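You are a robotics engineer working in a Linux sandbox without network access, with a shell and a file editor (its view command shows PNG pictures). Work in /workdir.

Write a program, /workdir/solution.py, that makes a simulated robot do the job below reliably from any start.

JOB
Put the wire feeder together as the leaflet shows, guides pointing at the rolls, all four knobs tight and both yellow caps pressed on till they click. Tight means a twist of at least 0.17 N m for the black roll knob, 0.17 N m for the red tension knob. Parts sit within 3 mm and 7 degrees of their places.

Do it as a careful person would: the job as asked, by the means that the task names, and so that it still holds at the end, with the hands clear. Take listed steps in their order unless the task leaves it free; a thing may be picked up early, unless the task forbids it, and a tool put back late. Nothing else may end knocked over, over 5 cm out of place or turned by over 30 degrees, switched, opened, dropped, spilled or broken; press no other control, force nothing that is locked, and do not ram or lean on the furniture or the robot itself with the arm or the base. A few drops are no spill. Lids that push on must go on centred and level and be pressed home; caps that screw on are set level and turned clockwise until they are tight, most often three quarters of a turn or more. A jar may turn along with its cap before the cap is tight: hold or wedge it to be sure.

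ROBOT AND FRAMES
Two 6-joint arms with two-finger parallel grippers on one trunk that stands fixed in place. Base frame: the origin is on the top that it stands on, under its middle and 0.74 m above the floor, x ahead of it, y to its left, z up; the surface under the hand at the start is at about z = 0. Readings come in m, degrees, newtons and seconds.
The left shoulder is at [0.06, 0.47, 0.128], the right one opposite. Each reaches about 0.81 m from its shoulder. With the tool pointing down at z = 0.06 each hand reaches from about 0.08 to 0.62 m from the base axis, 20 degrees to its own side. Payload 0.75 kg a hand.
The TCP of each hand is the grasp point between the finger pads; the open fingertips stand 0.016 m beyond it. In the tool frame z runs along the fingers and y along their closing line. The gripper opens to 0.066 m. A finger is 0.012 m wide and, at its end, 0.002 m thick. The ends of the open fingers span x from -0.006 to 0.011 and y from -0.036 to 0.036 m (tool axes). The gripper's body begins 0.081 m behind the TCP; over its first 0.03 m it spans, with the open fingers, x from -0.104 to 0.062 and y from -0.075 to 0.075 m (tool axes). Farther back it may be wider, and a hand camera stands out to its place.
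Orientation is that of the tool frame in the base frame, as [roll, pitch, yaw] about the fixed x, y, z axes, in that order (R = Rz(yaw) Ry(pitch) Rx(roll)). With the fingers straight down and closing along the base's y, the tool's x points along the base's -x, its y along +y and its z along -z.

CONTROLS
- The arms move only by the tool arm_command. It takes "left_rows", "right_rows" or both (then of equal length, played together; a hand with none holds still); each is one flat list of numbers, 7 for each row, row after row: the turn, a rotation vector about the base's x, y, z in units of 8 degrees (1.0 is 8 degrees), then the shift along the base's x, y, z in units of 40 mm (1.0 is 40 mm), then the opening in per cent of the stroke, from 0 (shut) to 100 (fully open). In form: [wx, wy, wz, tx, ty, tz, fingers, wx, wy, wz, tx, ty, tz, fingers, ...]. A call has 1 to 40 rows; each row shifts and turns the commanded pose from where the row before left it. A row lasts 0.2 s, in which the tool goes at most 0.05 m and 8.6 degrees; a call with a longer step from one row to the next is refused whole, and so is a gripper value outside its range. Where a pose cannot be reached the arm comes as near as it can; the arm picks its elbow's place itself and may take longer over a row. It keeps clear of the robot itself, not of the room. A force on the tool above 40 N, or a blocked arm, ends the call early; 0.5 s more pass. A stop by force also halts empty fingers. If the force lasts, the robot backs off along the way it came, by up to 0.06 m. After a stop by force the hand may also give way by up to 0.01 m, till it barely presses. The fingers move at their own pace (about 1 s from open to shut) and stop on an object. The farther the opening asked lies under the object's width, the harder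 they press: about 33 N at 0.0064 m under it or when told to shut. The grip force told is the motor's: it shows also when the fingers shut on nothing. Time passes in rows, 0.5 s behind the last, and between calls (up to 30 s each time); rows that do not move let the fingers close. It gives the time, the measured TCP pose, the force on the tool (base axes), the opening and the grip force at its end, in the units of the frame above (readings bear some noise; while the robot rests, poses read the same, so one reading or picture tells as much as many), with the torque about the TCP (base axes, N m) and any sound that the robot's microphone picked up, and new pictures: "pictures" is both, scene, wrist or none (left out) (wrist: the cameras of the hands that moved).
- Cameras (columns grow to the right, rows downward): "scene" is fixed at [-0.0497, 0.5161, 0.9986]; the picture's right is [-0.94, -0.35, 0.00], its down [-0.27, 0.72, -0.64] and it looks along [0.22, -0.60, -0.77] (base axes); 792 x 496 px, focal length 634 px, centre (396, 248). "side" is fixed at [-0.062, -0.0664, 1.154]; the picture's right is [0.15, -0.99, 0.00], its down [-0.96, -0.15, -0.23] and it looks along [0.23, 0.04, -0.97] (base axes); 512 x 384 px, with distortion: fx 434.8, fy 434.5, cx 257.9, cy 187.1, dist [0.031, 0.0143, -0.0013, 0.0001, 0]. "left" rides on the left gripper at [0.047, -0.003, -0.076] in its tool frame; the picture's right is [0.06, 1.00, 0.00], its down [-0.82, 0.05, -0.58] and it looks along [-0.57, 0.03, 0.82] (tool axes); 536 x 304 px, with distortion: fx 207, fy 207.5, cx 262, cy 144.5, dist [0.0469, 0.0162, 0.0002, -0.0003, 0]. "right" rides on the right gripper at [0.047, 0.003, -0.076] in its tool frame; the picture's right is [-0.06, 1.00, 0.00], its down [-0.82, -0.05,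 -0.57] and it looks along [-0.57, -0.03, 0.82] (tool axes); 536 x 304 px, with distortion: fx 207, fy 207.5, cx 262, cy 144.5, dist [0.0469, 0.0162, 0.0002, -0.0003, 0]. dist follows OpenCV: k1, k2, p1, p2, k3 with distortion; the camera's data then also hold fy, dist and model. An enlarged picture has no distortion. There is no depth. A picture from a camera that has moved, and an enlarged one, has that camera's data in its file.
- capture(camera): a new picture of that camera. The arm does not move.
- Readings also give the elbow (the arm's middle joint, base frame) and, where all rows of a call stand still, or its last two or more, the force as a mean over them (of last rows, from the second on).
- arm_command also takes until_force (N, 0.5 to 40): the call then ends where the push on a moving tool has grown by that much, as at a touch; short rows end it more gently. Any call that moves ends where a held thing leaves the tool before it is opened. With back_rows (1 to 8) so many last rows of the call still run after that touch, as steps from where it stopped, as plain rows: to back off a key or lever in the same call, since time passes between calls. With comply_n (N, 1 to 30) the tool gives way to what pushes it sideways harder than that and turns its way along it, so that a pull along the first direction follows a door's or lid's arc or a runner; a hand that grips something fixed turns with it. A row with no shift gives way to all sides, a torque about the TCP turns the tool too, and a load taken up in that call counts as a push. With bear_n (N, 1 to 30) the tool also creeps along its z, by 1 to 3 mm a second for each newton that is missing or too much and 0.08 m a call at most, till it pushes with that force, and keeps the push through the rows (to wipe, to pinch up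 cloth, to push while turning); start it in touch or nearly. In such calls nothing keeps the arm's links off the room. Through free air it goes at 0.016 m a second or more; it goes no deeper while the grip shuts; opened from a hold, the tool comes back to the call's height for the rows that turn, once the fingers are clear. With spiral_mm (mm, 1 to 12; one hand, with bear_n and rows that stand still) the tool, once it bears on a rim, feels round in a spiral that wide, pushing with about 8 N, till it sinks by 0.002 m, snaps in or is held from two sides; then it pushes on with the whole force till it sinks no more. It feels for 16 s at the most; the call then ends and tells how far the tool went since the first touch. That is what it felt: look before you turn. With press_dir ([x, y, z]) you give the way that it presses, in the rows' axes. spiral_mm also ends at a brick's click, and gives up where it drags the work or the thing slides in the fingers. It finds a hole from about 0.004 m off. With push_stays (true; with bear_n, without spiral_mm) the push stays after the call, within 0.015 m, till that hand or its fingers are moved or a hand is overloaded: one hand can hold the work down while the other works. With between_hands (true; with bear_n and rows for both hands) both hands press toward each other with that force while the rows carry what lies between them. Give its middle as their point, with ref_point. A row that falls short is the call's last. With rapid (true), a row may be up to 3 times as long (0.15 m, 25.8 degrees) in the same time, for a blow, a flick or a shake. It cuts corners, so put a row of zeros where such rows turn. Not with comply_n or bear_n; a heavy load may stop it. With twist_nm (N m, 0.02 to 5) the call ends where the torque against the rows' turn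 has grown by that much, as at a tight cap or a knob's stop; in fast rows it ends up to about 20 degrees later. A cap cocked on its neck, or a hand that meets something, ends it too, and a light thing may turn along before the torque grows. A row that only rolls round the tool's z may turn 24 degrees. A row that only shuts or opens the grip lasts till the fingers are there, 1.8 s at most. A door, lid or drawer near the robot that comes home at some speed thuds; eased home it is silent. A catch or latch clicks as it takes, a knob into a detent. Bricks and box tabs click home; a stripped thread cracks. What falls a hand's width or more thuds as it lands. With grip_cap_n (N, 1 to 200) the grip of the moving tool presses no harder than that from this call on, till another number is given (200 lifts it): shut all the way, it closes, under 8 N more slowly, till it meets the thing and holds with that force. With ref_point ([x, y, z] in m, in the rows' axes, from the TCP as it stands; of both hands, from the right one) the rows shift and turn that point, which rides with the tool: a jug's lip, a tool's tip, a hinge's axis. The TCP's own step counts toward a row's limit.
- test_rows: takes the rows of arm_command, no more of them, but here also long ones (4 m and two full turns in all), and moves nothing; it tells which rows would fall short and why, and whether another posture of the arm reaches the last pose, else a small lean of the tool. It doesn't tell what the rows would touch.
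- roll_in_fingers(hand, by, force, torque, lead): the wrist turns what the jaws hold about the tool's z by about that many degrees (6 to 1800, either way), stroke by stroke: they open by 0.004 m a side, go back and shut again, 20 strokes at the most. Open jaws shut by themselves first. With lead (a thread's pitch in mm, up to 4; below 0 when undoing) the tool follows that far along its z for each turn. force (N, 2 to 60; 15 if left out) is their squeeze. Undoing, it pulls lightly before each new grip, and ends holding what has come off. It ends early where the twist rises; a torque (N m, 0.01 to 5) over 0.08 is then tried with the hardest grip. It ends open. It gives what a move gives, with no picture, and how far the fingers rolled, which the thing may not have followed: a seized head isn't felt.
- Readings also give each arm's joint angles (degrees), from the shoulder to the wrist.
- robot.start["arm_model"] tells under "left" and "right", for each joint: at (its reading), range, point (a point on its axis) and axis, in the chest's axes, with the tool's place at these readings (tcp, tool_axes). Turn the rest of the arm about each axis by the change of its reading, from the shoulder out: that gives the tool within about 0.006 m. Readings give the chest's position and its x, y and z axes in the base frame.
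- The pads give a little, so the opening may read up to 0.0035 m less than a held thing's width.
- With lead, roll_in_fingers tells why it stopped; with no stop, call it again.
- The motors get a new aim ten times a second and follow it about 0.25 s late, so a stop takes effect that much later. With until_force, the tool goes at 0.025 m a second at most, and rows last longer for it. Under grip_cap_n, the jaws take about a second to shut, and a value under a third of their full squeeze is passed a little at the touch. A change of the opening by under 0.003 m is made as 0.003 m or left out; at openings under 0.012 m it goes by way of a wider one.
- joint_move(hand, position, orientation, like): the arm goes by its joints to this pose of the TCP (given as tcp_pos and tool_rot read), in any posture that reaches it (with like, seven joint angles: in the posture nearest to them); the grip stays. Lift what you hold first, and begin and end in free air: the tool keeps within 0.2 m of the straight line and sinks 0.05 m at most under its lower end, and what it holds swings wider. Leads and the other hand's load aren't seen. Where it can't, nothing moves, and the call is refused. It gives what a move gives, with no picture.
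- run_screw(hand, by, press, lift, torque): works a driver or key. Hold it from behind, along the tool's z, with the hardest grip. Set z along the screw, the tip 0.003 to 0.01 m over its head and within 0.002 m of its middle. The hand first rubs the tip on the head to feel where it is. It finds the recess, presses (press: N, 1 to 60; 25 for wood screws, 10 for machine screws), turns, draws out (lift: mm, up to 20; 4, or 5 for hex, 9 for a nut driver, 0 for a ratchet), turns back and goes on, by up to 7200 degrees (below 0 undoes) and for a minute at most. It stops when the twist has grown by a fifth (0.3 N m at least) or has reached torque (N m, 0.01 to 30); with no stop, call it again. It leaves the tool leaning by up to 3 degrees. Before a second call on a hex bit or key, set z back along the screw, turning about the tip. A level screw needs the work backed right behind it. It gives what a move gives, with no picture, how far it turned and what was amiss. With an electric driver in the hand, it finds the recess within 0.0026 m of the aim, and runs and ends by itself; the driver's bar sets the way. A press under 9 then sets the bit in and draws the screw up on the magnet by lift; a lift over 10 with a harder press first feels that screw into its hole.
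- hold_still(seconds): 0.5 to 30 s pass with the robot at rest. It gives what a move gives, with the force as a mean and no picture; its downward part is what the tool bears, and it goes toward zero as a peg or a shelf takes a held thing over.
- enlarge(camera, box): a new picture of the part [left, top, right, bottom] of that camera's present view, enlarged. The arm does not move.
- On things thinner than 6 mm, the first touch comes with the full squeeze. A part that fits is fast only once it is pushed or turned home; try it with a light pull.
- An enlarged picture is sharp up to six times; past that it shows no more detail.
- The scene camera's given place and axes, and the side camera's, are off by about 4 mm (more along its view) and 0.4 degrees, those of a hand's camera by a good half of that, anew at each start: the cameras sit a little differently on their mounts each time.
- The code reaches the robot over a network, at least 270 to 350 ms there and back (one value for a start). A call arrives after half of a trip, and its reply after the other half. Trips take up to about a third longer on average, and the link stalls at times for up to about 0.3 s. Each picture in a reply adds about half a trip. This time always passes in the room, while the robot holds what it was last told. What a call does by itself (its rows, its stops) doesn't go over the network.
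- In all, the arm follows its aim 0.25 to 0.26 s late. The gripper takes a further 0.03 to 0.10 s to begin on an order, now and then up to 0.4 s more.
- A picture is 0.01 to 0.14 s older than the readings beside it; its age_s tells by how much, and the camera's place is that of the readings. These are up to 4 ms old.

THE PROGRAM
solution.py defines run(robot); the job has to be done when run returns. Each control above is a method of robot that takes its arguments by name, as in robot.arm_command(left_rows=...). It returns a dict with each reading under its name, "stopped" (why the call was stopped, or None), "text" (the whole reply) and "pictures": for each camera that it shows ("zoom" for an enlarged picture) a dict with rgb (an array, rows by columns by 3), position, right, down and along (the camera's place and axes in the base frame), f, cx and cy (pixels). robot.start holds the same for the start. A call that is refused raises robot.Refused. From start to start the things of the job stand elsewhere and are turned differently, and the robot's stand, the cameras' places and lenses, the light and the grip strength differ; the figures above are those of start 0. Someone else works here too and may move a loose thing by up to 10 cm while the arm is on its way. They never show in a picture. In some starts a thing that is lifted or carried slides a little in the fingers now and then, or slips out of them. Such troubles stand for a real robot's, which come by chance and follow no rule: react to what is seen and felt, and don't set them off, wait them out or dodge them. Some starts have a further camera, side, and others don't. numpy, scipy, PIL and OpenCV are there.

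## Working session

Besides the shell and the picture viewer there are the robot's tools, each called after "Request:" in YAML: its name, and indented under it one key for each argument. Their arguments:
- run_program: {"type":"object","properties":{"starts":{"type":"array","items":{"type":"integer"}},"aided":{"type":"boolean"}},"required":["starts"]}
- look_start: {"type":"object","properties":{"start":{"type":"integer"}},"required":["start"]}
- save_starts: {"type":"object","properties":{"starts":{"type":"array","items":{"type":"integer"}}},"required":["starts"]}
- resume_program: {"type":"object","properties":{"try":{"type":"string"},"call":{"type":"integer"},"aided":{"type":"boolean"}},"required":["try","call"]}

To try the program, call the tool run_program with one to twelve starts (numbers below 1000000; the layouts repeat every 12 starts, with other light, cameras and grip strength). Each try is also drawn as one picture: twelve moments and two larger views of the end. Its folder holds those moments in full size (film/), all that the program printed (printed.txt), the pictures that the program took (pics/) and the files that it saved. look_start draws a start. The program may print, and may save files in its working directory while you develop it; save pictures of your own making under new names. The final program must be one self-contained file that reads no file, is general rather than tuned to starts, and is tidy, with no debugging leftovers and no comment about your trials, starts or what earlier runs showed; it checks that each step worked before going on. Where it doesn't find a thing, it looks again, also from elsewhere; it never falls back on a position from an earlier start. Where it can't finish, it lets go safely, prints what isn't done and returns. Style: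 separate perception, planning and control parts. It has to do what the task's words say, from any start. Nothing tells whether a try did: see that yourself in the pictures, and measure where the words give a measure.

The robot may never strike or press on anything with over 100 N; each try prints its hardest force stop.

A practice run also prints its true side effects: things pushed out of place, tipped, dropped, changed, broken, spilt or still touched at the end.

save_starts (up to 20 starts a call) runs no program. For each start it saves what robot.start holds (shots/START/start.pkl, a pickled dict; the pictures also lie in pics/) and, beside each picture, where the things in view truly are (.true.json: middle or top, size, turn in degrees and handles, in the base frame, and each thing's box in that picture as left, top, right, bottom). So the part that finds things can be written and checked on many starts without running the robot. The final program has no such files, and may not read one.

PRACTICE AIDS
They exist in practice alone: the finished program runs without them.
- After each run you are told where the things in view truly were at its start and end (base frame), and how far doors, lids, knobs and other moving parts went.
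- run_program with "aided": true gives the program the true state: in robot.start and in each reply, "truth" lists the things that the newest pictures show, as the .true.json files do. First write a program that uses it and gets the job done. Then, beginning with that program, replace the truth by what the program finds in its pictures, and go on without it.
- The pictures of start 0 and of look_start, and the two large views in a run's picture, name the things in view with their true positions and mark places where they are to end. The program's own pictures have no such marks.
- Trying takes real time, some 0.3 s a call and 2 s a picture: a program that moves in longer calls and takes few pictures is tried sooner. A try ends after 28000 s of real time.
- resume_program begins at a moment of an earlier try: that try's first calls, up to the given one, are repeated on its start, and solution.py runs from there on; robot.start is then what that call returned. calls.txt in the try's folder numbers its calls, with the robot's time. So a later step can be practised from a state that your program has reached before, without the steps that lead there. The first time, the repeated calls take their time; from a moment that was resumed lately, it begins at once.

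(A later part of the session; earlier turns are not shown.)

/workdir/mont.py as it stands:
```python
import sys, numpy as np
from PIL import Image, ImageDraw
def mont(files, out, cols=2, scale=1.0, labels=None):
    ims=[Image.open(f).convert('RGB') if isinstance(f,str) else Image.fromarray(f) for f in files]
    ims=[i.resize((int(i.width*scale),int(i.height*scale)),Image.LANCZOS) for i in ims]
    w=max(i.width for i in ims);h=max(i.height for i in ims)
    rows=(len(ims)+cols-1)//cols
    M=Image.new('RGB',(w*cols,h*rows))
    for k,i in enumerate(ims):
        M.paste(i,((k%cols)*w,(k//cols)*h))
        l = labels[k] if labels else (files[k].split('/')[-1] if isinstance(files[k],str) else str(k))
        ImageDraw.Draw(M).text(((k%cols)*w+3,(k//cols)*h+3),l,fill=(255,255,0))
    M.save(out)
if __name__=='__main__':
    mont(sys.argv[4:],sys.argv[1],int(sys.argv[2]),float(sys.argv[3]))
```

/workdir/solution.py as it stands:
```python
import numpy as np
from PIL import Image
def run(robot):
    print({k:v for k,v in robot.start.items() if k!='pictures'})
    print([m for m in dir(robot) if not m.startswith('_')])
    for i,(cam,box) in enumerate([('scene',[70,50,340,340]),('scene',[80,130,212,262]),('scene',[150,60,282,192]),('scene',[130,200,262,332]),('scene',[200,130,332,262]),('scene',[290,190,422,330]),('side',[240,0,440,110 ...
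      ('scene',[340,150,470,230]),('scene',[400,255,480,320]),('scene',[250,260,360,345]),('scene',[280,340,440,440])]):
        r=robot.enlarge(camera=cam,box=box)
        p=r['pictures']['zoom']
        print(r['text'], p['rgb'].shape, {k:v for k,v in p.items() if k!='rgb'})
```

View /workdir/tmp/a.png

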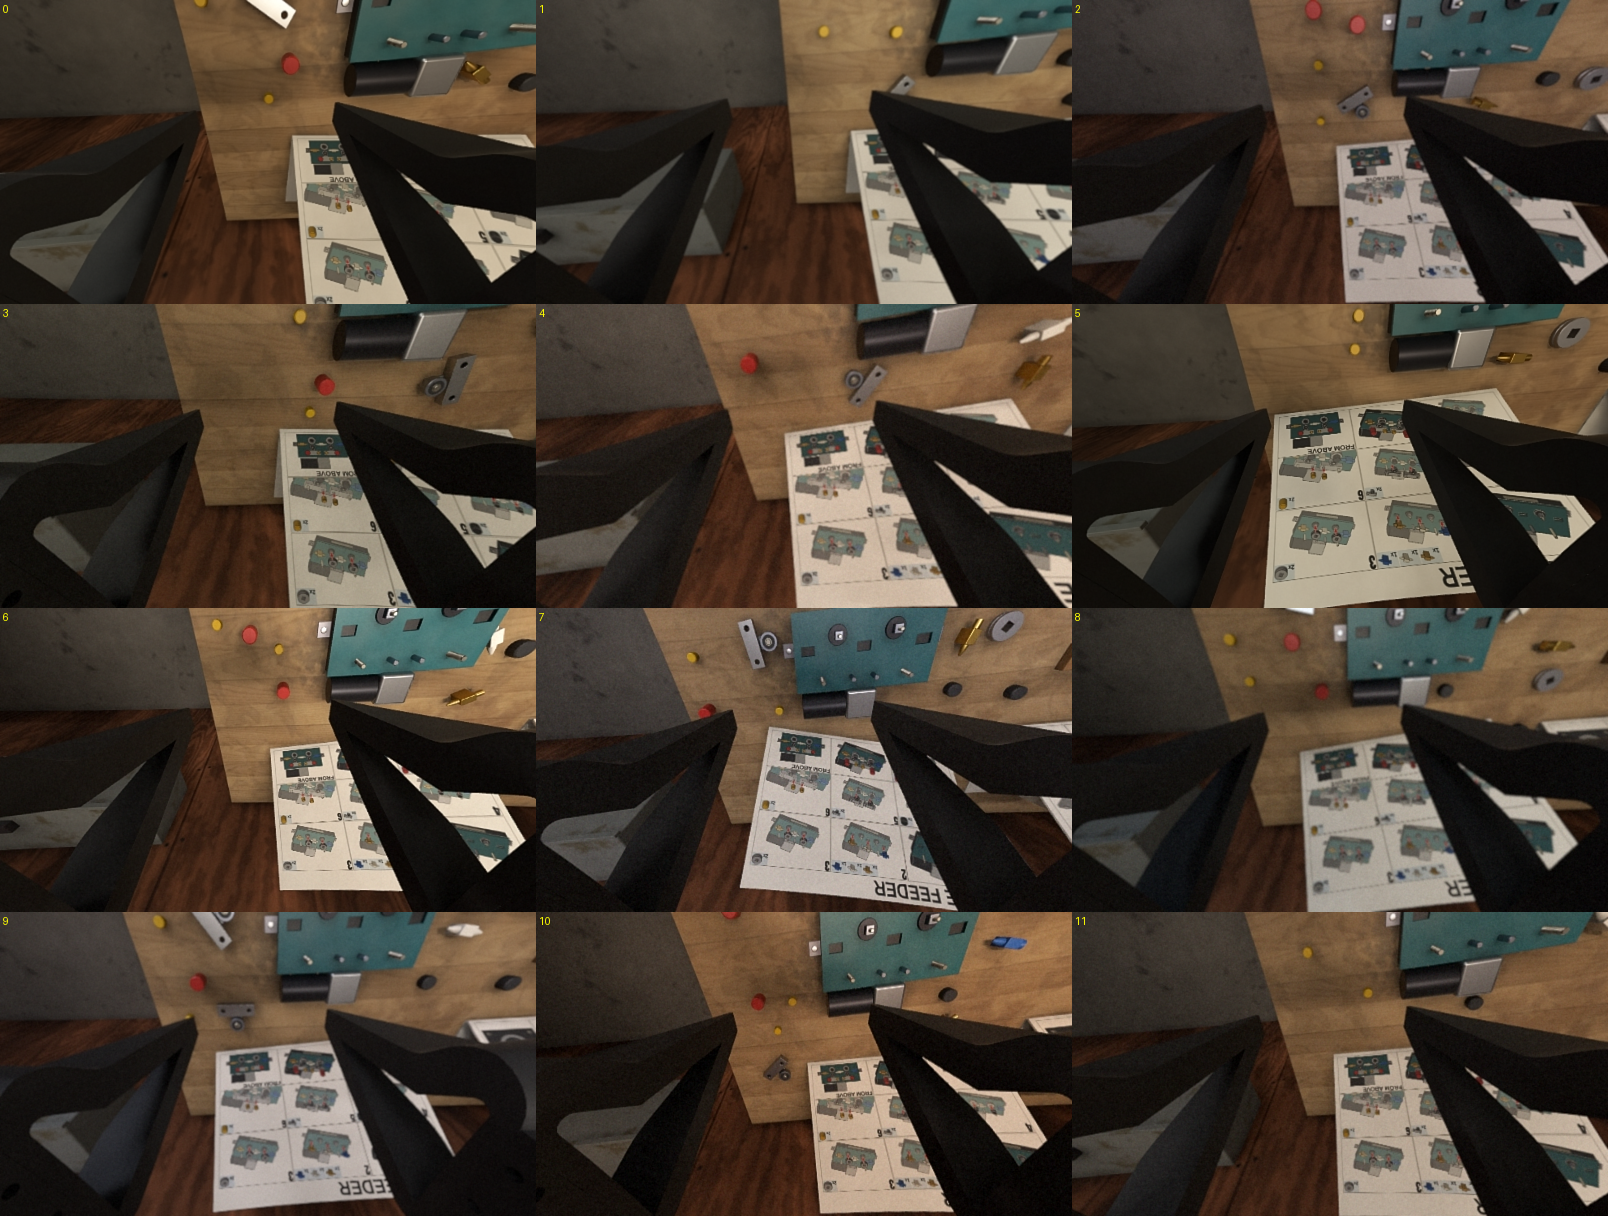

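```bash
cd /workdir; mkdir -p dev; cat > dev/logwrap.py <<'EOF'

# ---- development wrapper ----
import pickle as _pk, time as _tm, traceback as _tb, cv2 as _cv
class _Log:
    def __init__(s, robot):
        s._r=robot; s.Refused=robot.Refused; s.start=robot.start; s.log=[]; s._add('start',{},robot.start)
    def _add(s,name,kw,r):
        q={k:v for k,v in r.items() if k!='pictures'}
        q['pictures']={c:{**{k:v for k,v in p.items() if k!='rgb'},'png':_cv.imencode('.jpg',p['rgb'],[_cv.IMWRITE_JPEG_QUALITY,98,_cv.IMWRITE_JPEG_SAMPLING_FACTOR,_cv.IMWRITE_JPEG_SAMPLING_FACTOR_444])[1].tobytes()} for c,p in r.get('pictures',{}).items()}
        s.log.append((name,kw,q))
    def __getattr__(s,name):
        f=getattr(s._r,name)
        def g(**kw):
            try: r=f(**kw)
            except s.Refused as e:
                s.log.append((name,kw,{'refused':str(e),'pictures':{}})); raise
            s._add(name,kw,r); return r
        return g
_run=run
def run(robot):
    global LOG
    L=LOG=_Log(robot); t0=_tm.time()
    try: _run(L)
    except Exception: print(_tb.format_exc())
    finally:
        print('real time',round(_tm.time()-t0),'cpu',round(_tm.process_time()),'calls',len(L.log))
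        _pk.dump(L.log,open('log.pkl','wb'))
EOF
cat > dev/e1.py <<'EOF'
import numpy as np, os, sys
from scipy.spatial.transform import Rotation as Rot
def pose(r,h='right'):
    return np.array(r[h+'_tcp_pos']), Rot.from_euler('xyz',r[h+'_tool_rot'],degrees=True)
def show(tag,r,h='right'):
    print(tag,r['t'],r[h+'_tcp_pos'],r[h+'_tool_rot'],r[h+'_ft_force'],r[h+'_ft_torque'],r[h+'_grip_width'],r['stopped'])
def go(robot,d,w=(0,0,0),g=100,still=0,**k):
    d=np.array(d,float);w=np.array(w,float)
    n=int(max(1,np.ceil(np.linalg.norm(d)/0.04),np.ceil(np.linalg.norm(w)/8)))
    rows=(list(w/8/n)+list(d/0.04/n)+[g])*n+([0]*6+[g])*still
    r=robot.arm_command(right_rows=[float(x) for x in rows],**k); show(f'{d*1000} {w}',r); return r
def run(robot):
    print(os.getcwd(), os.cpu_count(), os.path.exists('/workdir/mont.py'))
    show('s',robot.start)
    for i in range(2): r=go(robot,[0,0,0])
    print(r['text']); print(r.keys())
    r=go(robot,[-0.05,0.2,-0.12])
    for i in range(3): r=go(robot,[0,0,0])
    for ax in range(3):
        for sg in (1,-1):
            for i in range(6):
                d=np.zeros(3); d[ax]=0.001*sg; go(robot,d)
    for ax in range(3):
        for sg in (1,-1):
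            d=np.zeros(3); d[ax]=0.02*sg; go(robot,d); go(robot,[0,0,0])
    for ax in range(3):
        for sg in (1,1,1,-1,-1,-1):
            d=np.zeros(3); d[ax]=1*sg; go(robot,[0,0,0],d)
    r=robot.test_rows(right_rows=[0,0,0,5,12,0,100]); print(r)
    r=robot.hold_still(seconds=1); print(r['text'])
    r=robot.joint_move(hand='right',position=[0.26,-0.2,0.15],orientation=[180,0,90]); print(r['text'])
    r=go(robot,[0,0,0],pictures='both'); print(r['text'])
EOF
cat dev/e1.py dev/logwrap.py > solution.py
```

```text
(no output)
```

Request:
run_program:
  starts: [0]

```text
start 0: the program ran to its end; ended at 86 s after 76 calls; force stops 0; side effects: none; picture: runs/003_start0/film.png
truly, at the start (base frame, m): blue wire guide middle [0.105, -0.026, 0.015], turned 4.0 degrees; white wire guide middle [0.278, -0.018, 0.015], turned -138.0 degrees; brass wire guide middle [0.373, -0.097, 0.015], turned -128.0 degrees; drive roll middle [0.108, 0.111, 0.007], turned -129.0 degrees; pressure arm middle [0.25, -0.394, 0.012], turned -123.0 degrees; drive roll middle [0.276, 0.113, 0.007], turned 174.0 degrees; pressure arm middle [0.111, -0.181, 0.012], turned -44.0 degrees; black roll knob middle [0.4, -0.007, 0.009], turned -164.0 degrees; red tension knob middle [0.169, -0.375, 0.016], turned -176.0 degrees; yellow pivot cap middle [0.257, -0.491, 0.008], turned -100.0 degrees; black roll knob middle [0.296, 0.062, 0.009], turned -92.0 degrees; red tension knob middle [0.34, -0.372, 0.016], turned -142.0 degrees; yellow pivot cap middle [0.396, -0.406, 0.008], turned -100.0 degrees; brass retaining cap middle [0.31, 0.49, 0.016], turned -90.0 degrees; leaflet middle [0.559, 0.34, 0.133], turned -90.0 degrees; copper nozzle middle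 [0.22, 0.49, 0.023], turned -90.0 degrees
truly, at the end (base frame, m): blue wire guide middle [0.105, -0.026, 0.015], turned 4.0 degrees; white wire guide middle [0.278, -0.018, 0.015], turned -138.0 degrees; brass wire guide middle [0.373, -0.097, 0.015], turned -128.0 degrees; drive roll middle [0.108, 0.111, 0.007], turned -129.0 degrees; pressure arm middle [0.25, -0.394, 0.012], turned -123.0 degrees; drive roll middle [0.276, 0.113, 0.007], turned 174.0 degrees; pressure arm middle [0.111, -0.181, 0.012], turned -44.0 degrees; black roll knob middle [0.4, -0.007, 0.009], turned -164.0 degrees; red tension knob middle [0.169, -0.375, 0.016], turned -176.0 degrees; yellow pivot cap middle [0.257, -0.491, 0.008], turned -100.0 degrees; black roll knob middle [0.296, 0.062, 0.009], turned -92.0 degrees; red tension knob middle [0.34, -0.372, 0.016], turned -142.0 degrees; yellow pivot cap middle [0.396, -0.406, 0.008], turned -100.0 degrees; brass retaining cap middle [0.31, 0.49, 0.016], turned -90.0 degrees; leaflet middle [0.559, 0.34, 0.133], turned -90.0 degrees; copper nozzle middle [0.22, 0.49, 0.023], turned -90.0 degrees
clear posture reaches the last pose from here)', 'pictures': {}}
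t: 81.8
left_tcp_pos: [0.3957, 0.4699, 0.2683]
left_tool_rot: [-180.0, -0.8, 179.8]
left_ft_force: [0.0, -0.5, 0.4]
left_mean force: [0.14, 0.06, 0.12]
left_ft_torque: [0.0, 0.0, 0.02]
left_grip_width: 0.0659
left_grip_force: 0.1
left_joint angles: [0.0, -3.6, 0.0, 86.5, 0.0, 97.9, -0.2]
left_elbow: [0.1009, 0.4699, 0.4308]
right_tcp_pos: [0.2596, -0.2156, 0.151]
right_tool_rot: [-178.8, -0.7, 180.0]
right_ft_force: [1.3, 1.9, 0.6]
right_mean force: [1.69, 2.3, 0.29]
right_ft_torque: [-0.07, 0.1, -0.03]
right_grip_width: 0.0659
right_grip_force: 0.1
right_joint angles: [52.0, -3.9, 0.0, 109.5, -0.1, 75.8, 52.0]
right_elbow: [0.0839, -0.4389, 0.431]
chest position: [0.0001, -0.0, 0.128]
chest axes: [[1.0, 0.0, 0.0], [0.0, 1.0, 0.0], [0.0, 0.0, 1.0]]
t: 84.0
left_tcp_pos: [0.3957, 0.4699, 0.2683]
left_tool_rot: [-180.0, -0.8, 179.8]
left_ft_force: [0.5, 0.1, -0.1]
left_ft_torque: [-0.01, 0.01, 0.03]
left_grip_width: 0.0659
left_grip_force: 0.1
left_joint angles: [0.0, -3.6, 0.0, 86.5, 0.0, 97.9, -0.2]
left_elbow: [0.1009, 0.4699, 0.4308]
right_tcp_pos: [0.2577, -0.2041, 0.1451]
right_tool_rot: [-179.4, 0.9, 89.9]
right_ft_force: [-1.3, -2.9, -0.3]
right_ft_torque: [-0.07, 0.07, -0.01]
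right_grip_width: 0.0659
right_grip_force: 0.1
right_joint angles: [53.4, -2.3, 0.0, 108.8, 0.0, 74.5, 143.5]
right_elbow: [0.0878, -0.432, 0.4301]
chest position: [0.0001, -0.0, 0.128]
chest axes: [[1.0, 0.0, 0.0], [0.0, 1.0, 0.0], [0.0, 0.0, 1.0]]
[0. 0. 0.] [0. 0. 0.] 85.1 [0.2578, -0.2039, 0.1452] [-179.4, 0.9, 89.9] [-2.7, -3.6, -0.1] [-0.07, 0.09, 0.02] 0.0659 None
t: 85.1
left_tcp_pos: [0.3957, 0.4699, 0.2683]
left_tool_rot: [-180.0, -0.8, 179.8]
left_ft_force: [0.3, -0.4, -0.1]
left_mean force: [-0.03, 0.12, 0.09]
left_ft_torque: [0.01, 0.01, 0.0]
left_grip_width: 0.0659
left_grip_force: 0.1
left_joint angles: [0.0, -3.6, 0.0, 86.5, 0.0, 97.9, -0.2]
left_elbow: [0.1009, 0.4699, 0.4308]
right_tcp_pos: [0.2578, -0.2039, 0.1452]
right_tool_rot: [-179.4, 0.9, 89.9]
right_ft_force: [-2.7, -3.6, -0.1]
right_mean force: [-1.65, -2.96, 0.02]
right_ft_torque: [-0.07, 0.09, 0.02]
right_grip_width: 0.0659
right_grip_force: 0.1
right_joint angles: [53.4, -2.3, 0.0, 108.8, 0.0, 74.5, 143.5]
right_elbow: [0.0878, -0.432, 0.4301]
right joints allow a turn about the tool's z of: [30.0, -310.0]
chest position: [0.0001, -0.0, 0.128]
chest axes: [[1.0, 0.0, 0.0], [0.0, 1.0, 0.0], [0.0, 0.0, 1.0]]
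real time 59 cpu 1 calls 77
```

```bash
cd /workdir; d=$(ls -d runs/* | tail -1); ls $d; cat $d/printed.txt; head -5 $d/calls.txt
```

```text
calls.txt
film
film.png
log.pkl
pics
printed.txt
solution.py
/workdir/runs/003_start0 2 True
s 0.0 [0.3101, -0.4148, 0.2746] [-179.8, -0.7, 180.0] [-0.1, 0.1, 0.8] [0.02, -0.02, -0.01] 0.0659 None
[0. 0. 0.] [0. 0. 0.] 1.0 [0.3101, -0.4147, 0.2746] [-179.8, -0.7, -179.9] [1.6, -0.1, 0.5] [-0.06, 0.1, 0.0] 0.0659 None
[0. 0. 0.] [0. 0. 0.] 2.1 [0.31, -0.4147, 0.2746] [-179.8, -0.7, 180.0] [1.6, 1.1, 0.0] [-0.05, 0.08, -0.02] 0.0659 None
t: 2.1
left_tcp_pos: [0.396, 0.4699, 0.2684]
left_tool_rot: [179.9, -0.9, 179.8]
left_ft_force: [1.6, -0.1, 1.4]
left_mean force: [1.38, -0.09, 1.19]
left_ft_torque: [0.05, 0.09, 0.02]
left_grip_width: 0.0659
left_grip_force: 0.0
left_joint angles: [0.1, -3.4, 0.0, 86.3, -0.1, 98.0, -0.2]
left_elbow: [0.1021, 0.4699, 0.431]
right_tcp_pos: [0.31, -0.4147, 0.2746]
right_tool_rot: [-179.8, -0.7, 180.0]
right_ft_force: [1.6, 1.1, 0.0]
right_mean force: [1.2, 0.4, 0.99]
right_ft_torque: [-0.05, 0.08, -0.02]
right_grip_width: 0.0659
right_grip_force: 0.1
right_joint angles: [12.5, -18.4, 0.0, 100.2, 0.0, 99.0, 12.4]
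right_elbow: [0.023, -0.478, 0.4309]
right joints allow a turn about the tool's z of: [160.0, -180.0]
chest position: [0.0001, -0.0, 0.128]
chest axes: [[1.0, 0.0, 0.0], [0.0, 1.0, 0.0], [0.0, 0.0, 1.0]]
dict_keys(['stopped', 'text', 't', 'left_tcp_pos', 'left_tool_rot', 'left_ft_force', 'left_mean force', 'left_ft_torque', 'left_grip_width', 'left_grip_force', 'left_joint angles', 'left_elbow', 'right_tcp_pos', 'right_tool_rot', 'right_ft_force', 'right_mean force', 'right_ft_torque', 'right_grip_width', 'right_grip_force', 'right_joint angles', 'right_elbow', "right joints allow a turn about the tool's z of", 'chest position', 'chest axes', 'pictures'])
[ -50.  200. -120.] [0. 0. 0.] 4.2 [0.2584, -0.2201, 0.1547] [-179.3, -0.5, -179.8] [-1.3, -2.9, 0.0] [-0.1, 0.05, 0.02] 0.0659 None
[0. 0. 0.] [0. 0. 0.] 5.3 [0.2586, -0.2196, 0.1542] [-179.2, -0.6, -179.9] [-1.3, -2.1, -1.1] [-0.09, 0.07, 0.02] 0.0659 None
[0. 0. 0.] [0. 0. 0.] 6.4 [0.2587, -0.2194, 0.1542] [-179.3, -0.5, -179.9] [-0.9, -2.0, -1.1] [-0.06, 0.08, -0.02] 0.0659 None
[0. 0. 0.] [0. 0. 0.] 7.5 [0.2588, -0.2193, 0.1543] [-179.3, -0.5, -179.9] [-2.0, -2.4, -0.1] [-0.08, 0.09, 0.01] 0.0659 None
[1. 0. 0.] [0. 0. 0.] 8.6 [0.2589, -0.2191, 0.1538] [-179.2, -0.6, -179.9] [-1.6, -2.3, 0.1] [-0.09, 0.05, -0.01] 0.0659 None
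[1. 0. 0.] [0. 0. 0.] 9.7 [0.2596, -0.2194, 0.1538] [-179.2, -0.6, 180.0] [-2.5, -2.6, -1.6] [0.02, 0.01, -0.03] 0.0659 None
[1. 0. 0.] [0. 0. 0.] 10.8 [0.2602, -0.2185, 0.1535] [-179.2, -0.6, 180.0] [-2.9, -2.3, -1.4] [-0.02, 0.0, 0.0] 0.0659 None
[1. 0. 0.] [0. 0. 0.] 11.9 [0.2612, -0.2184, 0.1537] [-179.2, -0.6, 180.0] [-2.6, -2.6, -0.5] [-0.03, 0.04, -0.03] 0.0659 None
[1. 0. 0.] [0. 0. 0.] 12.9 [0.262, -0.2177, 0.1535] [-179.2, -0.5, 180.0] [-3.6, -3.2, -1.5] [0.04, 0.02, -0.02] 0.0659 None
[1. 0. 0.] [0. 0. 0.] 14.0 [0.2632, -0.218, 0.1532] [-179.2, -0.6, 180.0] [-2.2, -3.0, -0.7] [0.06, 0.0, -0.03] 0.0659 None
[-1.  0.  0.] [0. 0. 0.] 15.1 [0.2633, -0.2179, 0.1533] [-179.2, -0.5, 180.0] [-1.6, -2.2, -0.7] [-0.02, 0.02, -0.01] 0.0659 None
[-1.  0.  0.] [0. 0. 0.] 16.1 [0.2634, -0.2177, 0.1534] [-179.3, -0.5, 180.0] [0.0, -0.6, -0.7] [0.01, 0.01, -0.01] 0.0659 None
[-1.  0.  0.] [0. 0. 0.] 17.3 [0.2621, -0.2167, 0.1537] [-179.3, -0.5, -179.9] [-0.4, -0.9, -0.3] [0.0, -0.01, 0.0] 0.0659 None
[-1.  0.  0.] [0. 0. 0.] 18.4 [0.2616, -0.2163, 0.1537] [-179.3, -0.5, 180.0] [0.0, 0.0, -0.1] [-0.01, 0.01, 0.01] 0.0659 None
[-1.  0.  0.] [0. 0. 0.] 19.4 [0.261, -0.2153, 0.1535] [-179.3, -0.5, 180.0] [1.1, 2.3, 0.9] [-0.09, 0.11, 0.01] 0.0659 None
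[-1.  0.  0.] [0. 0. 0.] 20.5 [0.2608, -0.2154, 0.1534] [-179.3, -0.5, 180.0] [2.0, 2.2, 1.2] [0.04, 0.03, -0.02] 0.0659 None
[0. 1. 0.] [0. 0. 0.] 21.6 [0.2603, -0.2151, 0.1535] [-179.3, -0.5, 180.0] [-0.5, -0.2, 0.0] [0.01, 0.0, -0.01] 0.0659 None
[0. 1. 0.] [0. 0. 0.] 22.6 [0.2598, -0.2148, 0.1537] [-179.3, -0.5, 180.0] [-0.7, -1.1, -1.0] [0.03, -0.04, 0.0] 0.0659 None
[0. 1. 0.] [0. 0. 0.] 23.8 [0.2593, -0.2143, 0.1538] [-179.3, -0.5, 180.0] [-1.0, -1.8, -1.3] [0.03, -0.01, -0.02] 0.0659 None
[0. 1. 0.] [0. 0. 0.] 24.8 [0.2592, -0.2142, 0.1537] [-179.3, -0.5, 180.0] [-2.6, -1.2, -1.0] [0.05, -0.01, 0.01] 0.0659 None
[0. 1. 0.] [0. 0. 0.] 25.9 [0.2587, -0.2131, 0.1536] [-179.3, -0.5, 180.0] [-2.5, -3.8, -1.5] [0.11, -0.05, 0.0] 0.0659 None
[0. 1. 0.] [0. 0. 0.] 27.0 [0.2592, -0.2124, 0.1533] [-179.3, -0.5, 180.0] [-3.0, -2.8, -0.5] [0.07, -0.07, 0.05] 0.0659 None
[ 0. -1.  0.] [0. 0. 0.] 28.1 [0.2593, -0.2123, 0.1534] [-179.3, -0.5, 180.0] [-1.8, -1.4, -0.1] [0.0, 0.03, 0.04] 0.0659 None
[ 0. -1.  0.] [0. 0. 0.] 29.1 [0.2594, -0.2122, 0.1535] [-179.3, -0.5, 180.0] [0.4, -0.5, 0.1] [0.01, 0.0, 0.03] 0.0659 None
[ 0. -1.  0.] [0. 0. 0.] 30.2 [0.2594, -0.2122, 0.1535] [-179.3, -0.5, 180.0] [0.8, 1.7, 0.0] [-0.03, -0.02, 0.0] 0.0659 None
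[ 0. -1.  0.] [0. 0. 0.] 31.4 [0.2597, -0.2126, 0.1534] [-179.3, -0.5, 179.9] [1.0, 2.6, 0.0] [0.01, 0.01, 0.01] 0.0659 None
[ 0. -1.  0.] [0. 0. 0.] 32.5 [0.2598, -0.2142, 0.1522] [-179.1, -0.6, 179.9] [3.1, 3.4, 1.3] [0.0, 0.07, -0.03] 0.0659 None
[ 0. -1.  0.] [0. 0. 0.] 33.5 [0.2597, -0.2143, 0.1521] [-179.1, -0.6, 179.9] [2.6, 4.5, 0.8] [-0.03, 0.02, 0.01] 0.0659 None
[0. 0. 1.] [0. 0. 0.] 34.6 [0.26, -0.2147, 0.152] [-179.1, -0.6, 179.9] [2.0, 2.8, 0.2] [0.05, 0.01, 0.0] 0.0659 None
[0. 0. 1.] [0. 0. 0.] 35.6 [0.2595, -0.215, 0.1522] [-179.0, -0.7, 179.9] [1.9, 1.9, -1.3] [0.05, -0.02, 0.01] 0.0659 None
[0. 0. 1.] [0. 0. 0.] 36.8 [0.2589, -0.2156, 0.1521] [-178.8, -0.8, 179.9] [1.8, 2.0, -1.9] [0.12, -0.04, -0.02] 0.0659 None
[0. 0. 1.] [0. 0. 0.] 37.8 [0.2586, -0.2163, 0.1522] [-178.7, -0.9, 179.9] [1.0, 2.3, -1.8] [0.12, -0.06, -0.01] 0.0659 None
[0. 0. 1.] [0. 0. 0.] 38.9 [0.2582, -0.2168, 0.1525] [-178.6, -1.0, 179.9] [0.7, 1.8, -2.5] [0.1, -0.08, -0.02] 0.0659 None
[0. 0. 1.] [0. 0. 0.] 40.0 [0.2582, -0.2166, 0.153] [-178.6, -1.0, 179.9] [0.9, 0.4, -2.5] [0.09, -0.07, -0.03] 0.0659 None
[ 0.  0. -1.] [0. 0. 0.] 41.1 [0.2583, -0.2166, 0.1533] [-178.6, -1.0, 179.9] [0.7, 0.6, -1.8] [0.1, -0.05, 0.0] 0.0659 None
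[ 0.  0. -1.] [0. 0. 0.] 42.2 [0.2584, -0.2165, 0.1535] [-178.7, -1.0, 179.9] [1.9, 0.8, -1.5] [-0.02, 0.03, -0.06] 0.0659 None
[ 0.  0. -1.] [0. 0. 0.] 43.2 [0.2587, -0.2163, 0.1536] [-178.7, -0.9, 179.9] [0.7, 1.0, -1.1] [-0.09, 0.1, -0.02] 0.0659 None
[ 0.  0. -1.] [0. 0. 0.] 44.3 [0.2591, -0.2159, 0.1537] [-178.8, -0.8, 179.9] [0.2, 1.2, -1.2] [-0.1, 0.05, -0.04] 0.0659 None
[ 0.  0. -1.] [0. 0. 0.] 45.4 [0.2593, -0.2155, 0.1539] [-179.0, -0.7, 179.9] [1.1, 2.2, -0.1] [-0.11, 0.05, -0.03] 0.0659 None
[ 0.  0. -1.] [0. 0. 0.] 46.5 [0.2598, -0.2153, 0.1536] [-179.1, -0.6, 179.9] [2.8, 3.0, 0.7] [-0.07, 0.06, -0.02] 0.0659 None
[20.  0.  0.] [0. 0. 0.] 47.6 [0.278, -0.2182, 0.1531] [-179.3, -0.5, 179.9] [-3.2, -3.3, -1.4] [0.04, -0.06, -0.02] 0.0659 None
[0. 0. 0.] [0. 0. 0.] 48.6 [0.2785, -0.2175, 0.1531] [-179.3, -0.5, 179.9] [-2.9, -3.0, -1.0] [0.1, -0.07, -0.06] 0.0659 None
[-20.   0.   0.] [0. 0. 0.] 49.7 [0.2616, -0.2151, 0.152] [-178.9, -0.7, -179.9] [3.4, 3.4, 0.0] [-0.02, 0.0, 0.02] 0.0659 None
[0. 0. 0.] [0. 0. 0.] 50.8 [0.2612, -0.2155, 0.1516] [-178.9, -0.8, 180.0] [3.4, 3.4, 1.3] [-0.02, 0.06, 0.02] 0.0659 None
[ 0. 20.  0.] [0. 0. 0.] 51.9 [0.2579, -0.1988, 0.1532] [-179.3, -0.4, -179.9] [-0.9, -3.0, -1.6] [0.07, -0.05, -0.01] 0.0659 None
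[0. 0. 0.] [0. 0. 0.] 53.0 [0.2582, -0.1984, 0.1528] [-179.2, -0.5, -180.0] [-2.4, -3.6, -1.1] [0.04, -0.06, -0.03] 0.0659 None
[  0. -20.   0.] [0. 0. 0.] 54.1 [0.2598, -0.2138, 0.1511] [-178.9, -0.8, 179.9] [4.1, 3.5, 1.5] [-0.09, 0.06, -0.01] 0.0659 None
[0. 0. 0.] [0. 0. 0.] 55.2 [0.2597, -0.2143, 0.1508] [-178.8, -0.8, 179.9] [2.1, 3.7, -0.1] [-0.09, 0.11, -0.04] 0.0659 None
[ 0.  0. 20.] [0. 0. 0.] 56.3 [0.2582, -0.2164, 0.1667] [-178.5, -1.1, 179.9] [0.0, 0.6, -2.4] [0.07, -0.05, -0.04] 0.0659 None
[0. 0. 0.] [0. 0. 0.] 57.4 [0.2581, -0.2165, 0.1678] [-178.5, -1.1, 179.9] [0.7, 0.0, -3.3] [0.09, -0.05, 0.03] 0.0659 None
[  0.   0. -20.] [0. 0. 0.] 58.5 [0.2597, -0.2147, 0.1576] [-179.6, -0.2, 179.9] [-0.2, 1.4, 2.3] [-0.06, 0.04, -0.01] 0.0659 None
[0. 0. 0.] [0. 0. 0.] 59.7 [0.2597, -0.2148, 0.1571] [-179.6, -0.2, 179.9] [0.4, 0.9, 1.3] [-0.1, 0.03, -0.02] 0.0659 None
[0. 0. 0.] [1. 0. 0.] 60.7 [0.2603, -0.215, 0.1555] [-180.0, -0.5, 179.9] [1.4, 2.4, 1.0] [-0.13, 0.05, -0.04] 0.0659 None
[0. 0. 0.] [1. 0. 0.] 61.8 [0.2601, -0.2139, 0.1527] [179.3, -0.7, 179.9] [2.4, 2.9, 0.8] [-0.13, 0.0, -0.03] 0.0659 None
[0. 0. 0.] [1. 0. 0.] 62.9 [0.2599, -0.2141, 0.1516] [178.4, -0.8, 180.0] [3.7, 3.3, -0.8] [-0.1, 0.04, 0.02] 0.0659 None
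[0. 0. 0.] [-1.  0.  0.] 63.9 [0.26, -0.2157, 0.1513] [178.8, -0.7, -179.9] [1.6, 1.2, -0.9] [0.09, 0.0, -0.01] 0.0659 None
[0. 0. 0.] [-1.  0.  0.] 65.1 [0.2584, -0.218, 0.1524] [179.8, -0.7, -179.9] [-2.0, -1.6, -1.3] [0.06, -0.03, -0.02] 0.0659 None
[0. 0. 0.] [-1.  0.  0.] 66.1 [0.2586, -0.2179, 0.1533] [-179.3, -0.7, -179.9] [-2.7, -3.7, -1.6] [0.13, -0.05, -0.01] 0.0659 None
[0. 0. 0.] [0. 1. 0.] 67.2 [0.2577, -0.2171, 0.1532] [-179.0, -1.2, 180.0] [-1.9, -3.5, -1.0] [0.05, -0.09, 0.05] 0.0659 None
[0. 0. 0.] [0. 1. 0.] 68.4 [0.2573, -0.2171, 0.1532] [-179.4, -2.2, -179.8] [-2.1, -3.0, -1.3] [0.05, -0.1, -0.02] 0.0659 None
[0. 0. 0.] [0. 1. 0.] 69.5 [0.258, -0.2175, 0.1528] [-179.0, -3.5, 180.0] [-3.6, -2.6, -1.1] [0.03, -0.06, -0.03] 0.0659 None
[0. 0. 0.] [ 0. -1.  0.] 70.6 [0.2602, -0.216, 0.1529] [-179.2, -2.9, 180.0] [1.8, 1.9, 1.3] [-0.04, 0.09, 0.03] 0.0659 None
[0. 0. 0.] [ 0. -1.  0.] 71.7 [0.2602, -0.2152, 0.1502] [-178.8, -1.8, -180.0] [3.4, 3.4, 0.4] [-0.08, 0.09, 0.04] 0.0659 None
[0. 0. 0.] [ 0. -1.  0.] 72.8 [0.2608, -0.2157, 0.1511] [-178.9, -1.1, -179.9] [2.4, 3.3, 0.8] [-0.08, 0.08, 0.02] 0.0659 None
[0. 0. 0.] [0. 0. 1.] 74.0 [0.2603, -0.2154, 0.1505] [-178.8, -0.8, -179.3] [3.2, 3.3, 1.0] [-0.06, 0.09, -0.04] 0.0659 None
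[0. 0. 0.] [0. 0. 1.] 75.0 [0.2598, -0.2152, 0.1508] [-179.0, -0.9, -178.1] [2.2, 4.4, -0.3] [0.02, -0.07, 0.01] 0.0659 None
[0. 0. 0.] [0. 0. 1.] 76.1 [0.2592, -0.2157, 0.1509] [-178.8, -1.1, -177.3] [1.3, 1.9, -1.6] [0.11, -0.04, -0.04] 0.0659 None
[0. 0. 0.] [ 0.  0. -1.] 77.3 [0.2595, -0.2156, 0.151] [-178.8, -0.8, -177.8] [1.8, 3.9, 0.8] [-0.08, 0.08, 0.01] 0.0659 None
[0. 0. 0.] [ 0.  0. -1.] 78.4 [0.2589, -0.2152, 0.151] [-178.9, -1.0, -178.4] [2.4, 2.7, 0.3] [-0.06, 0.0, 0.06] 0.0659 None
[0. 0. 0.] [ 0.  0. -1.] 79.5 [0.2597, -0.2155, 0.151] [-178.8, -0.7, 180.0] [2.2, 2.2, 0.3] [-0.07, 0.09, 0.03] 0.0659 None
{'stopped': None, 'text': 'right hand would fall short: row 1 (row 1: the arm is stretched; short by 0.28 m and 0.0 degrees; no clear posture reaches the last pose from here)', 'right hand would fall short': 'row 1 (row 1: the arm is stretched; short by 0.28 m and 0.0 degrees; no clear posture reaches the last pose from here)', 'pictures': {}}
t: 81.8
left_tcp_pos: [0.3957, 0.4699, 0.2683]
left_tool_rot: [-180.0, -0.8, 179.8]
left_ft_force: [0.0, -0.5, 0.4]
left_mean force: [0.14, 0.06, 0.12]
left_ft_torque: [0.0, 0.0, 0.02]
left_grip_width: 0.0659
left_grip_force: 0.1
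left_joint angles: [0.0, -3.6, 0.0, 86.5, 0.0, 97.9, -0.2]
left_elbow: [0.1009, 0.4699, 0.4308]
right_tcp_pos: [0.2596, -0.2156, 0.151]
right_tool_rot: [-178.8, -0.7, 180.0]
right_ft_force: [1.3, 1.9, 0.6]
right_mean force: [1.69, 2.3, 0.29]
right_ft_torque: [-0.07, 0.1, -0.03]
right_grip_width: 0.0659
right_grip_force: 0.1
right_joint angles: [52.0, -3.9, 0.0, 109.5, -0.1, 75.8, 52.0]
right_elbow: [0.0839, -0.4389, 0.431]
chest position: [0.0001, -0.0, 0.128]
chest axes: [[1.0, 0.0, 0.0], [0.0, 1.0, 0.0], [0.0, 0.0, 1.0]]
t: 84.0
left_tcp_pos: [0.3957, 0.4699, 0.2683]
left_tool_rot: [-180.0, -0.8, 179.8]
left_ft_force: [0.5, 0.1, -0.1]
left_ft_torque: [-0.01, 0.01, 0.03]
left_grip_width: 0.0659
left_grip_force: 0.1
left_joint angles: [0.0, -3.6, 0.0, 86.5, 0.0, 97.9, -0.2]
left_elbow: [0.1009, 0.4699, 0.4308]
right_tcp_pos: [0.2577, -0.2041, 0.1451]
right_tool_rot: [-179.4, 0.9, 89.9]
right_ft_force: [-1.3, -2.9, -0.3]
right_ft_torque: [-0.07, 0.07, -0.01]
right_grip_width: 0.0659
right_grip_force: 0.1
right_joint angles: [53.4, -2.3, 0.0, 108.8, 0.0, 74.5, 143.5]
right_elbow: [0.0878, -0.432, 0.4301]
chest position: [0.0001, -0.0, 0.128]
chest axes: [[1.0, 0.0, 0.0], [0.0, 1.0, 0.0], [0.0, 0.0, 1.0]]
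[0. 0. 0.] [0. 0. 0.] 85.1 [0.2578, -0.2039, 0.1452] [-179.4, 0.9, 89.9] [-2.7, -3.6, -0.1] [-0.07, 0.09, 0.02] 0.0659 None
t: 85.1
left_tcp_pos: [0.3957, 0.4699, 0.2683]
left_tool_rot: [-180.0, -0.8, 179.8]
left_ft_force: [0.3, -0.4, -0.1]
left_mean force: [-0.03, 0.12, 0.09]
left_ft_torque: [0.01, 0.01, 0.0]
left_grip_width: 0.0659
left_grip_force: 0.1
left_joint angles: [0.0, -3.6, 0.0, 86.5, 0.0, 97.9, -0.2]
left_elbow: [0.1009, 0.4699, 0.4308]
right_tcp_pos: [0.2578, -0.2039, 0.1452]
right_tool_rot: [-179.4, 0.9, 89.9]
right_ft_force: [-2.7, -3.6, -0.1]
right_mean force: [-1.65, -2.96, 0.02]
right_ft_torque: [-0.07, 0.09, 0.02]
right_grip_width: 0.0659
right_grip_force: 0.1
right_joint angles: [53.4, -2.3, 0.0, 108.8, 0.0, 74.5, 143.5]
right_elbow: [0.0878, -0.432, 0.4301]
right joints allow a turn about the tool's z of: [30.0, -310.0]
chest position: [0.0001, -0.0, 0.128]
chest axes: [[1.0, 0.0, 0.0], [0.0, 1.0, 0.0], [0.0, 0.0, 1.0]]
real time 59 cpu 1 calls 77
1 1.0 s arm_command
2 2.1 s arm_command
3 4.2 s arm_command
4 5.3 s arm_command
5 6.4 s arm_command
```

```bash
cd /workdir; python3 - <<'EOF'
s=open('dev/logwrap.py').read()
s=s.replace("    try: _run(L)\n    except Exception: print(_tb.format_exc())\n    finally:\n","    import sys as _sys\n    _so=_sys.stdout; _sys.stdout=open('out.txt','w',buffering=1)\n    try: _run(L)\n    except Exception: print(_tb.format_exc()); print(_tb.format_exc()[-600:],file=_so)\n    finally:\n        _sys.stdout.close(); _sys.stdout=_so\n")
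open('dev/logwrap.py','w').write(s)
EOF
cat > dev/e2.py <<'EOF'
import numpy as np, os, sys
from scipy.spatial.transform import Rotation as Rot
class M:
    def __init__(s,robot,h='right'):
        s.robot=robot;s.h=h;s.p=np.array(robot.start[h+'_tcp_pos']);s.e=np.array([0.,0,180]);s.g=100
    def R(s,e): return Rot.from_euler('z',e[2],degrees=True)*Rot.from_euler('xyz',[180+e[0],e[1],0],degrees=True)
    def go(s,p=None,e=None,g=None,still=1,**k):
        p=s.p if p is None else np.array(p,float); e=s.e if e is None else np.array(e,float)
        if g is not None: s.g=g
        n=int(max(1,np.ceil(np.linalg.norm(p-s.p)/0.045),np.ceil(np.linalg.norm(e-s.e)/8)))
        rows=[]
        for i in range(n):
            w=(s.R(s.e+(e-s.e)*(i+1)/n)*s.R(s.e+(e-s.e)*i/n).inv()).as_rotvec(degrees=True)
            rows+=list(w/8)+list((p-s.p)/n/0.04)+[s.g]
        rows+=([0]*6+[s.g])*still
        s.p=p;s.e=e
        r=s.robot.arm_command(**{s.h+'_rows':[float(x) for x in rows]},**k)
        print(p,e,r['t'],r[s.h+'_tcp_pos'],r[s.h+'_tool_rot'],r['stopped'])
        return r
def run(robot):
    m=M(robot); W=dict(pictures='wrist')
    m.go([0.20,-0.36,0.22],[0,0,225],**W)
    m.go([0.17,-0.36,0.12],[0,0,235],**W)
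    m.go([0.30,-0.34,0.14],[0,0,270],**W)
    m.go([0.40,-0.28,0.16],[0,0,290],**W)
    m.go([0.28,-0.24,0.11],[0,0,270],**W)
    m.go([0.28,-0.14,0.10],[0,0,240],**W)
    m.go([0.22,-0.19,0.20],[0,0,180],**W)
    robot.enlarge(camera='right',box=[128,0,396,152])
    m.go([0.22,-0.19,0.20],[0,-20,180],**W)
    robot.enlarge(camera='right',box=[128,60,396,212])
    m.go([0.22,-0.19,0.20],[15,0,180],**W)
    m.go([0.22,-0.19,0.20],[-15,0,180],**W)
    m.go([0.16,-0.05,0.15],[0,0,150],**W)
    m.go([0.28,0.0,0.15],[0,0,120],**W)
    m.go([0.36,-0.04,0.13],[0,0,100],**W)
    m.go([0.28,-0.13,0.10],[0,0,90],**W)
    m.go([0.26,-0.11,0.10],[0,0,180],**W)
    m.go([0.26,-0.26,0.10],[0,0,180],**W)
    p=np.array([0.26,-0.19,0.10]); m.go(p,**W)
    rad=np.array([0.2,0.28,0]);rad/=np.linalg.norm(rad);tan=np.array([-rad[1],rad[0],0])
    for d in (tan,rad,np.array([0,0,2.])):
        for k in (0.01,0.005,0,-0.01,-0.005,0):
            m.go(p+d*k,**W)
    for e in ([0,0,190],[0,0,180],[0,0,170],[0,0,180],[3,0,180],[0,0,180],[-3,0,180],[0,0,180],[0,3,180],[0,0,180],[0,-3,180],[0,0,180]):
        m.go(e=e,**(W if e==[0,0,180] else {}))
    for g in (60,35,20,0,100):
        m.go(g=g,still=4,**W)
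EOF
cat dev/e2.py dev/logwrap.py > solution.py
```

```text
(no output)
```

Request:
run_program:
  starts: [0,2,6]
  aided: true

```text
start 0: the program ran to its end; ended at 94 s after 54 calls; force stops 0; side effects: none; picture: runs/004_start0/film.png
truly, at the start (base frame, m): blue wire guide middle [0.105, -0.026, 0.015], turned 4.0 degrees; white wire guide middle [0.278, -0.018, 0.015], turned -138.0 degrees; brass wire guide middle [0.373, -0.097, 0.015], turned -128.0 degrees; drive roll middle [0.108, 0.111, 0.007], turned -129.0 degrees; pressure arm middle [0.25, -0.394, 0.012], turned -123.0 degrees; drive roll middle [0.276, 0.113, 0.007], turned 174.0 degrees; pressure arm middle [0.111, -0.181, 0.012], turned -44.0 degrees; black roll knob middle [0.4, -0.007, 0.009], turned -164.0 degrees; red tension knob middle [0.169, -0.375, 0.016], turned -176.0 degrees; yellow pivot cap middle [0.257, -0.491, 0.008], turned -100.0 degrees; black roll knob middle [0.296, 0.062, 0.009], turned -92.0 degrees; red tension knob middle [0.34, -0.372, 0.016], turned -142.0 degrees; yellow pivot cap middle [0.396, -0.406, 0.008], turned -100.0 degrees; brass retaining cap middle [0.31, 0.49, 0.016], turned -90.0 degrees; leaflet middle [0.559, 0.34, 0.133], turned -90.0 degrees; copper nozzle middle [0.22, 0.49, 0.023], turned -90.0 degrees
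truly, at the end (base frame, m): blue wire guide middle [0.105, -0.026, 0.015], turned 4.0 degrees; white wire guide middle [0.278, -0.018, 0.015], turned -138.0 degrees; brass wire guide middle [0.373, -0.097, 0.015], turned -128.0 degrees; drive roll middle [0.108, 0.111, 0.007], turned -129.0 degrees; pressure arm middle [0.25, -0.394, 0.012], turned -123.0 degrees; drive roll middle [0.276, 0.113, 0.007], turned 174.0 degrees; pressure arm middle [0.111, -0.181, 0.012], turned -44.0 degrees; black roll knob middle [0.4, -0.007, 0.009], turned -164.0 degrees; red tension knob middle [0.169, -0.375, 0.016], turned -176.0 degrees; yellow pivot cap middle [0.257, -0.491, 0.008], turned -100.0 degrees; black roll knob middle [0.296, 0.062, 0.009], turned -92.0 degrees; red tension knob middle [0.34, -0.372, 0.016], turned -142.0 degrees; yellow pivot cap middle [0.396, -0.406, 0.008], turned -100.0 degrees; brass retaining cap middle [0.31, 0.49, 0.016], turned -90.0 degrees; leaflet middle [0.559, 0.34, 0.133], turned -90.0 degrees; copper nozzle middle [0.22, 0.49, 0.023], turned -90.0 degrees
real time 127 cpu 1 calls 55

start 2: the program ran to its end; ended at 90 s after 54 calls; force stops 0; side effects: none; picture: runs/004_start2/film.png
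truly, at the start (base frame, m): blue wire guide middle [0.284, 0.108, 0.015], turned 100.0 degrees; white wire guide middle [0.202, -0.001, 0.015], turned -63.0 degrees; brass wire guide middle [0.42, -0.095, 0.015], turned 76.0 degrees; drive roll middle [0.202, 0.096, 0.007], turned 178.0 degrees; pressure arm middle [0.135, -0.327, 0.012], turned 43.0 degrees; drive roll middle [0.387, 0.076, 0.007], turned -79.0 degrees; pressure arm middle [0.417, -0.344, 0.012], turned 122.0 degrees; black roll knob middle [0.381, 0.004, 0.009], turned -61.0 degrees; red tension knob middle [0.269, -0.353, 0.016], turned 16.0 degrees; yellow pivot cap middle [0.333, -0.423, 0.008], turned 135.0 degrees; black roll knob middle [0.416, 0.18, 0.009], turned -52.0 degrees; red tension knob middle [0.247, -0.423, 0.016], turned -77.0 degrees; yellow pivot cap middle [0.45, -0.428, 0.008], turned 27.0 degrees; brass retaining cap middle [0.31, 0.49, 0.016], turned -90.0 degrees; leaflet middle [0.559, 0.34, 0.133], turned -90.0 degrees; copper nozzle middle [0.22, 0.49, 0.023], turned -90.0 degrees
truly, at the end (base frame, m): blue wire guide middle [0.284, 0.108, 0.015], turned 100.0 degrees; white wire guide middle [0.202, -0.001, 0.015], turned -63.0 degrees; brass wire guide middle [0.42, -0.095, 0.015], turned 76.0 degrees; drive roll middle [0.202, 0.096, 0.007], turned 178.0 degrees; pressure arm middle [0.135, -0.327, 0.012], turned 43.0 degrees; drive roll middle [0.387, 0.076, 0.007], turned -79.0 degrees; pressure arm middle [0.417, -0.344, 0.012], turned 122.0 degrees; black roll knob middle [0.381, 0.004, 0.009], turned -61.0 degrees; red tension knob middle [0.269, -0.353, 0.016], turned 16.0 degrees; yellow pivot cap middle [0.333, -0.423, 0.008], turned 135.0 degrees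; black roll knob middle [0.416, 0.18, 0.009], turned -52.0 degrees; red tension knob middle [0.247, -0.423, 0.016], turned -77.0 degrees; yellow pivot cap middle [0.45, -0.428, 0.008], turned 27.0 degrees; brass retaining cap middle [0.31, 0.49, 0.016], turned -90.0 degrees; leaflet middle [0.559, 0.34, 0.133], turned -90.0 degrees; copper nozzle middle [0.22, 0.49, 0.023], turned -90.0 degrees
real time 122 cpu 1 calls 55

start 6: the program ran to its end; ended at 90 s after 54 calls; force stops 0; side effects: none; picture: runs/004_start6/film.png
truly, at the start (base frame, m): blue wire guide middle [0.097, 0.046, 0.015], turned -63.0 degrees; white wire guide middle [0.302, -0.039, 0.015], turned -152.0 degrees; brass wire guide middle [0.403, -0.025, 0.015], turned -63.0 degrees; drive roll middle [0.216, 0.126, 0.007], turned -82.0 degrees; pressure arm middle [0.125, -0.235, 0.012], turned 173.0 degrees; drive roll middle [0.281, 0.125, 0.007], turned -60.0 degrees; pressure arm middle [0.023, -0.323, 0.012], turned -37.0 degrees; black roll knob middle [0.326, 0.022, 0.009], turned -124.0 degrees; red tension knob middle [0.369, -0.368, 0.016], turned -34.0 degrees; yellow pivot cap middle [0.253, -0.483, 0.008], turned 53.0 degrees; black roll knob middle [0.394, 0.118, 0.009], turned -75.0 degrees; red tension knob middle [0.268, -0.426, 0.016], turned -30.0 degrees; yellow pivot cap middle [0.295, -0.376, 0.008], turned -135.0 degrees; brass retaining cap middle [0.31, 0.49, 0.016], turned -90.0 degrees; leaflet middle [0.559, 0.34, 0.133], turned -90.0 degrees; copper nozzle middle [0.22, 0.49, 0.023], turned -90.0 degrees
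truly, at the end (base frame, m): blue wire guide middle [0.097, 0.046, 0.015], turned -63.0 degrees; white wire guide middle [0.302, -0.039, 0.015], turned -152.0 degrees; brass wire guide middle [0.403, -0.025, 0.015], turned -63.0 degrees; drive roll middle [0.216, 0.126, 0.007], turned -82.0 degrees; pressure arm middle [0.125, -0.235, 0.012], turned 173.0 degrees; drive roll middle [0.281, 0.125, 0.007], turned -60.0 degrees; pressure arm middle [0.023, -0.323, 0.012], turned -37.0 degrees; black roll knob middle [0.326, 0.022, 0.009], turned -124.0 degrees; red tension knob middle [0.369, -0.368, 0.016], turned -34.0 degrees; yellow pivot cap middle [0.253, -0.483, 0.008], turned 53.0 degrees; black roll knob middle [0.394, 0.118, 0.009], turned -75.0 degrees; red tension knob middle [0.268, -0.426, 0.016], turned -30.0 degrees; yellow pivot cap middle [0.295, -0.376, 0.008], turned -135.0 degrees; brass retaining cap middle [0.31, 0.49, 0.016], turned -90.0 degrees; leaflet middle [0.559, 0.34, 0.133], turned -90.0 degrees; copper nozzle middle [0.22, 0.49, 0.023], turned -90.0 degrees
real time 121 cpu 1 calls 55
```

```bash
cd /workdir; ls -l --time-style=full-iso runs/*/solution.py runs/*/log.pkl; df -h . | tail -1
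```

```text
-rw-r--r-- 1 agent agent     711 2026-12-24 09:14:10.414242971 +0000 runs/002_start0/solution.py
-rw-r--r-- 1 agent agent  959611 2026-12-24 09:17:18.914655950 +0000 runs/003_start0/log.pkl
-rw-r--r-- 1 agent agent    2798 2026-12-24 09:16:18.407993220 +0000 runs/003_start0/solution.py
-rw-r--r-- 1 agent agent 4241237 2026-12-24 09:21:13.347136566 +0000 runs/004_start0/log.pkl
-rw-r--r-- 1 agent agent    3727 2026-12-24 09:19:05.461065023 +0000 runs/004_start0/solution.py
-rw-r--r-- 1 agent agent 4649402 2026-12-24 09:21:09.193945720 +0000 runs/004_start2/log.pkl
-rw-r--r-- 1 agent agent    3727 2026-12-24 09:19:06.426652836 +0000 runs/004_start2/solution.py
-rw-r--r-- 1 agent agent 5199767 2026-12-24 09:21:08.727136774 +0000 runs/004_start6/log.pkl
-rw-r--r-- 1 agent agent    3727 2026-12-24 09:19:06.547151654 +0000 runs/004_start6/solution.py
/dev/vda        252G  1.5G   80G   2% /
```

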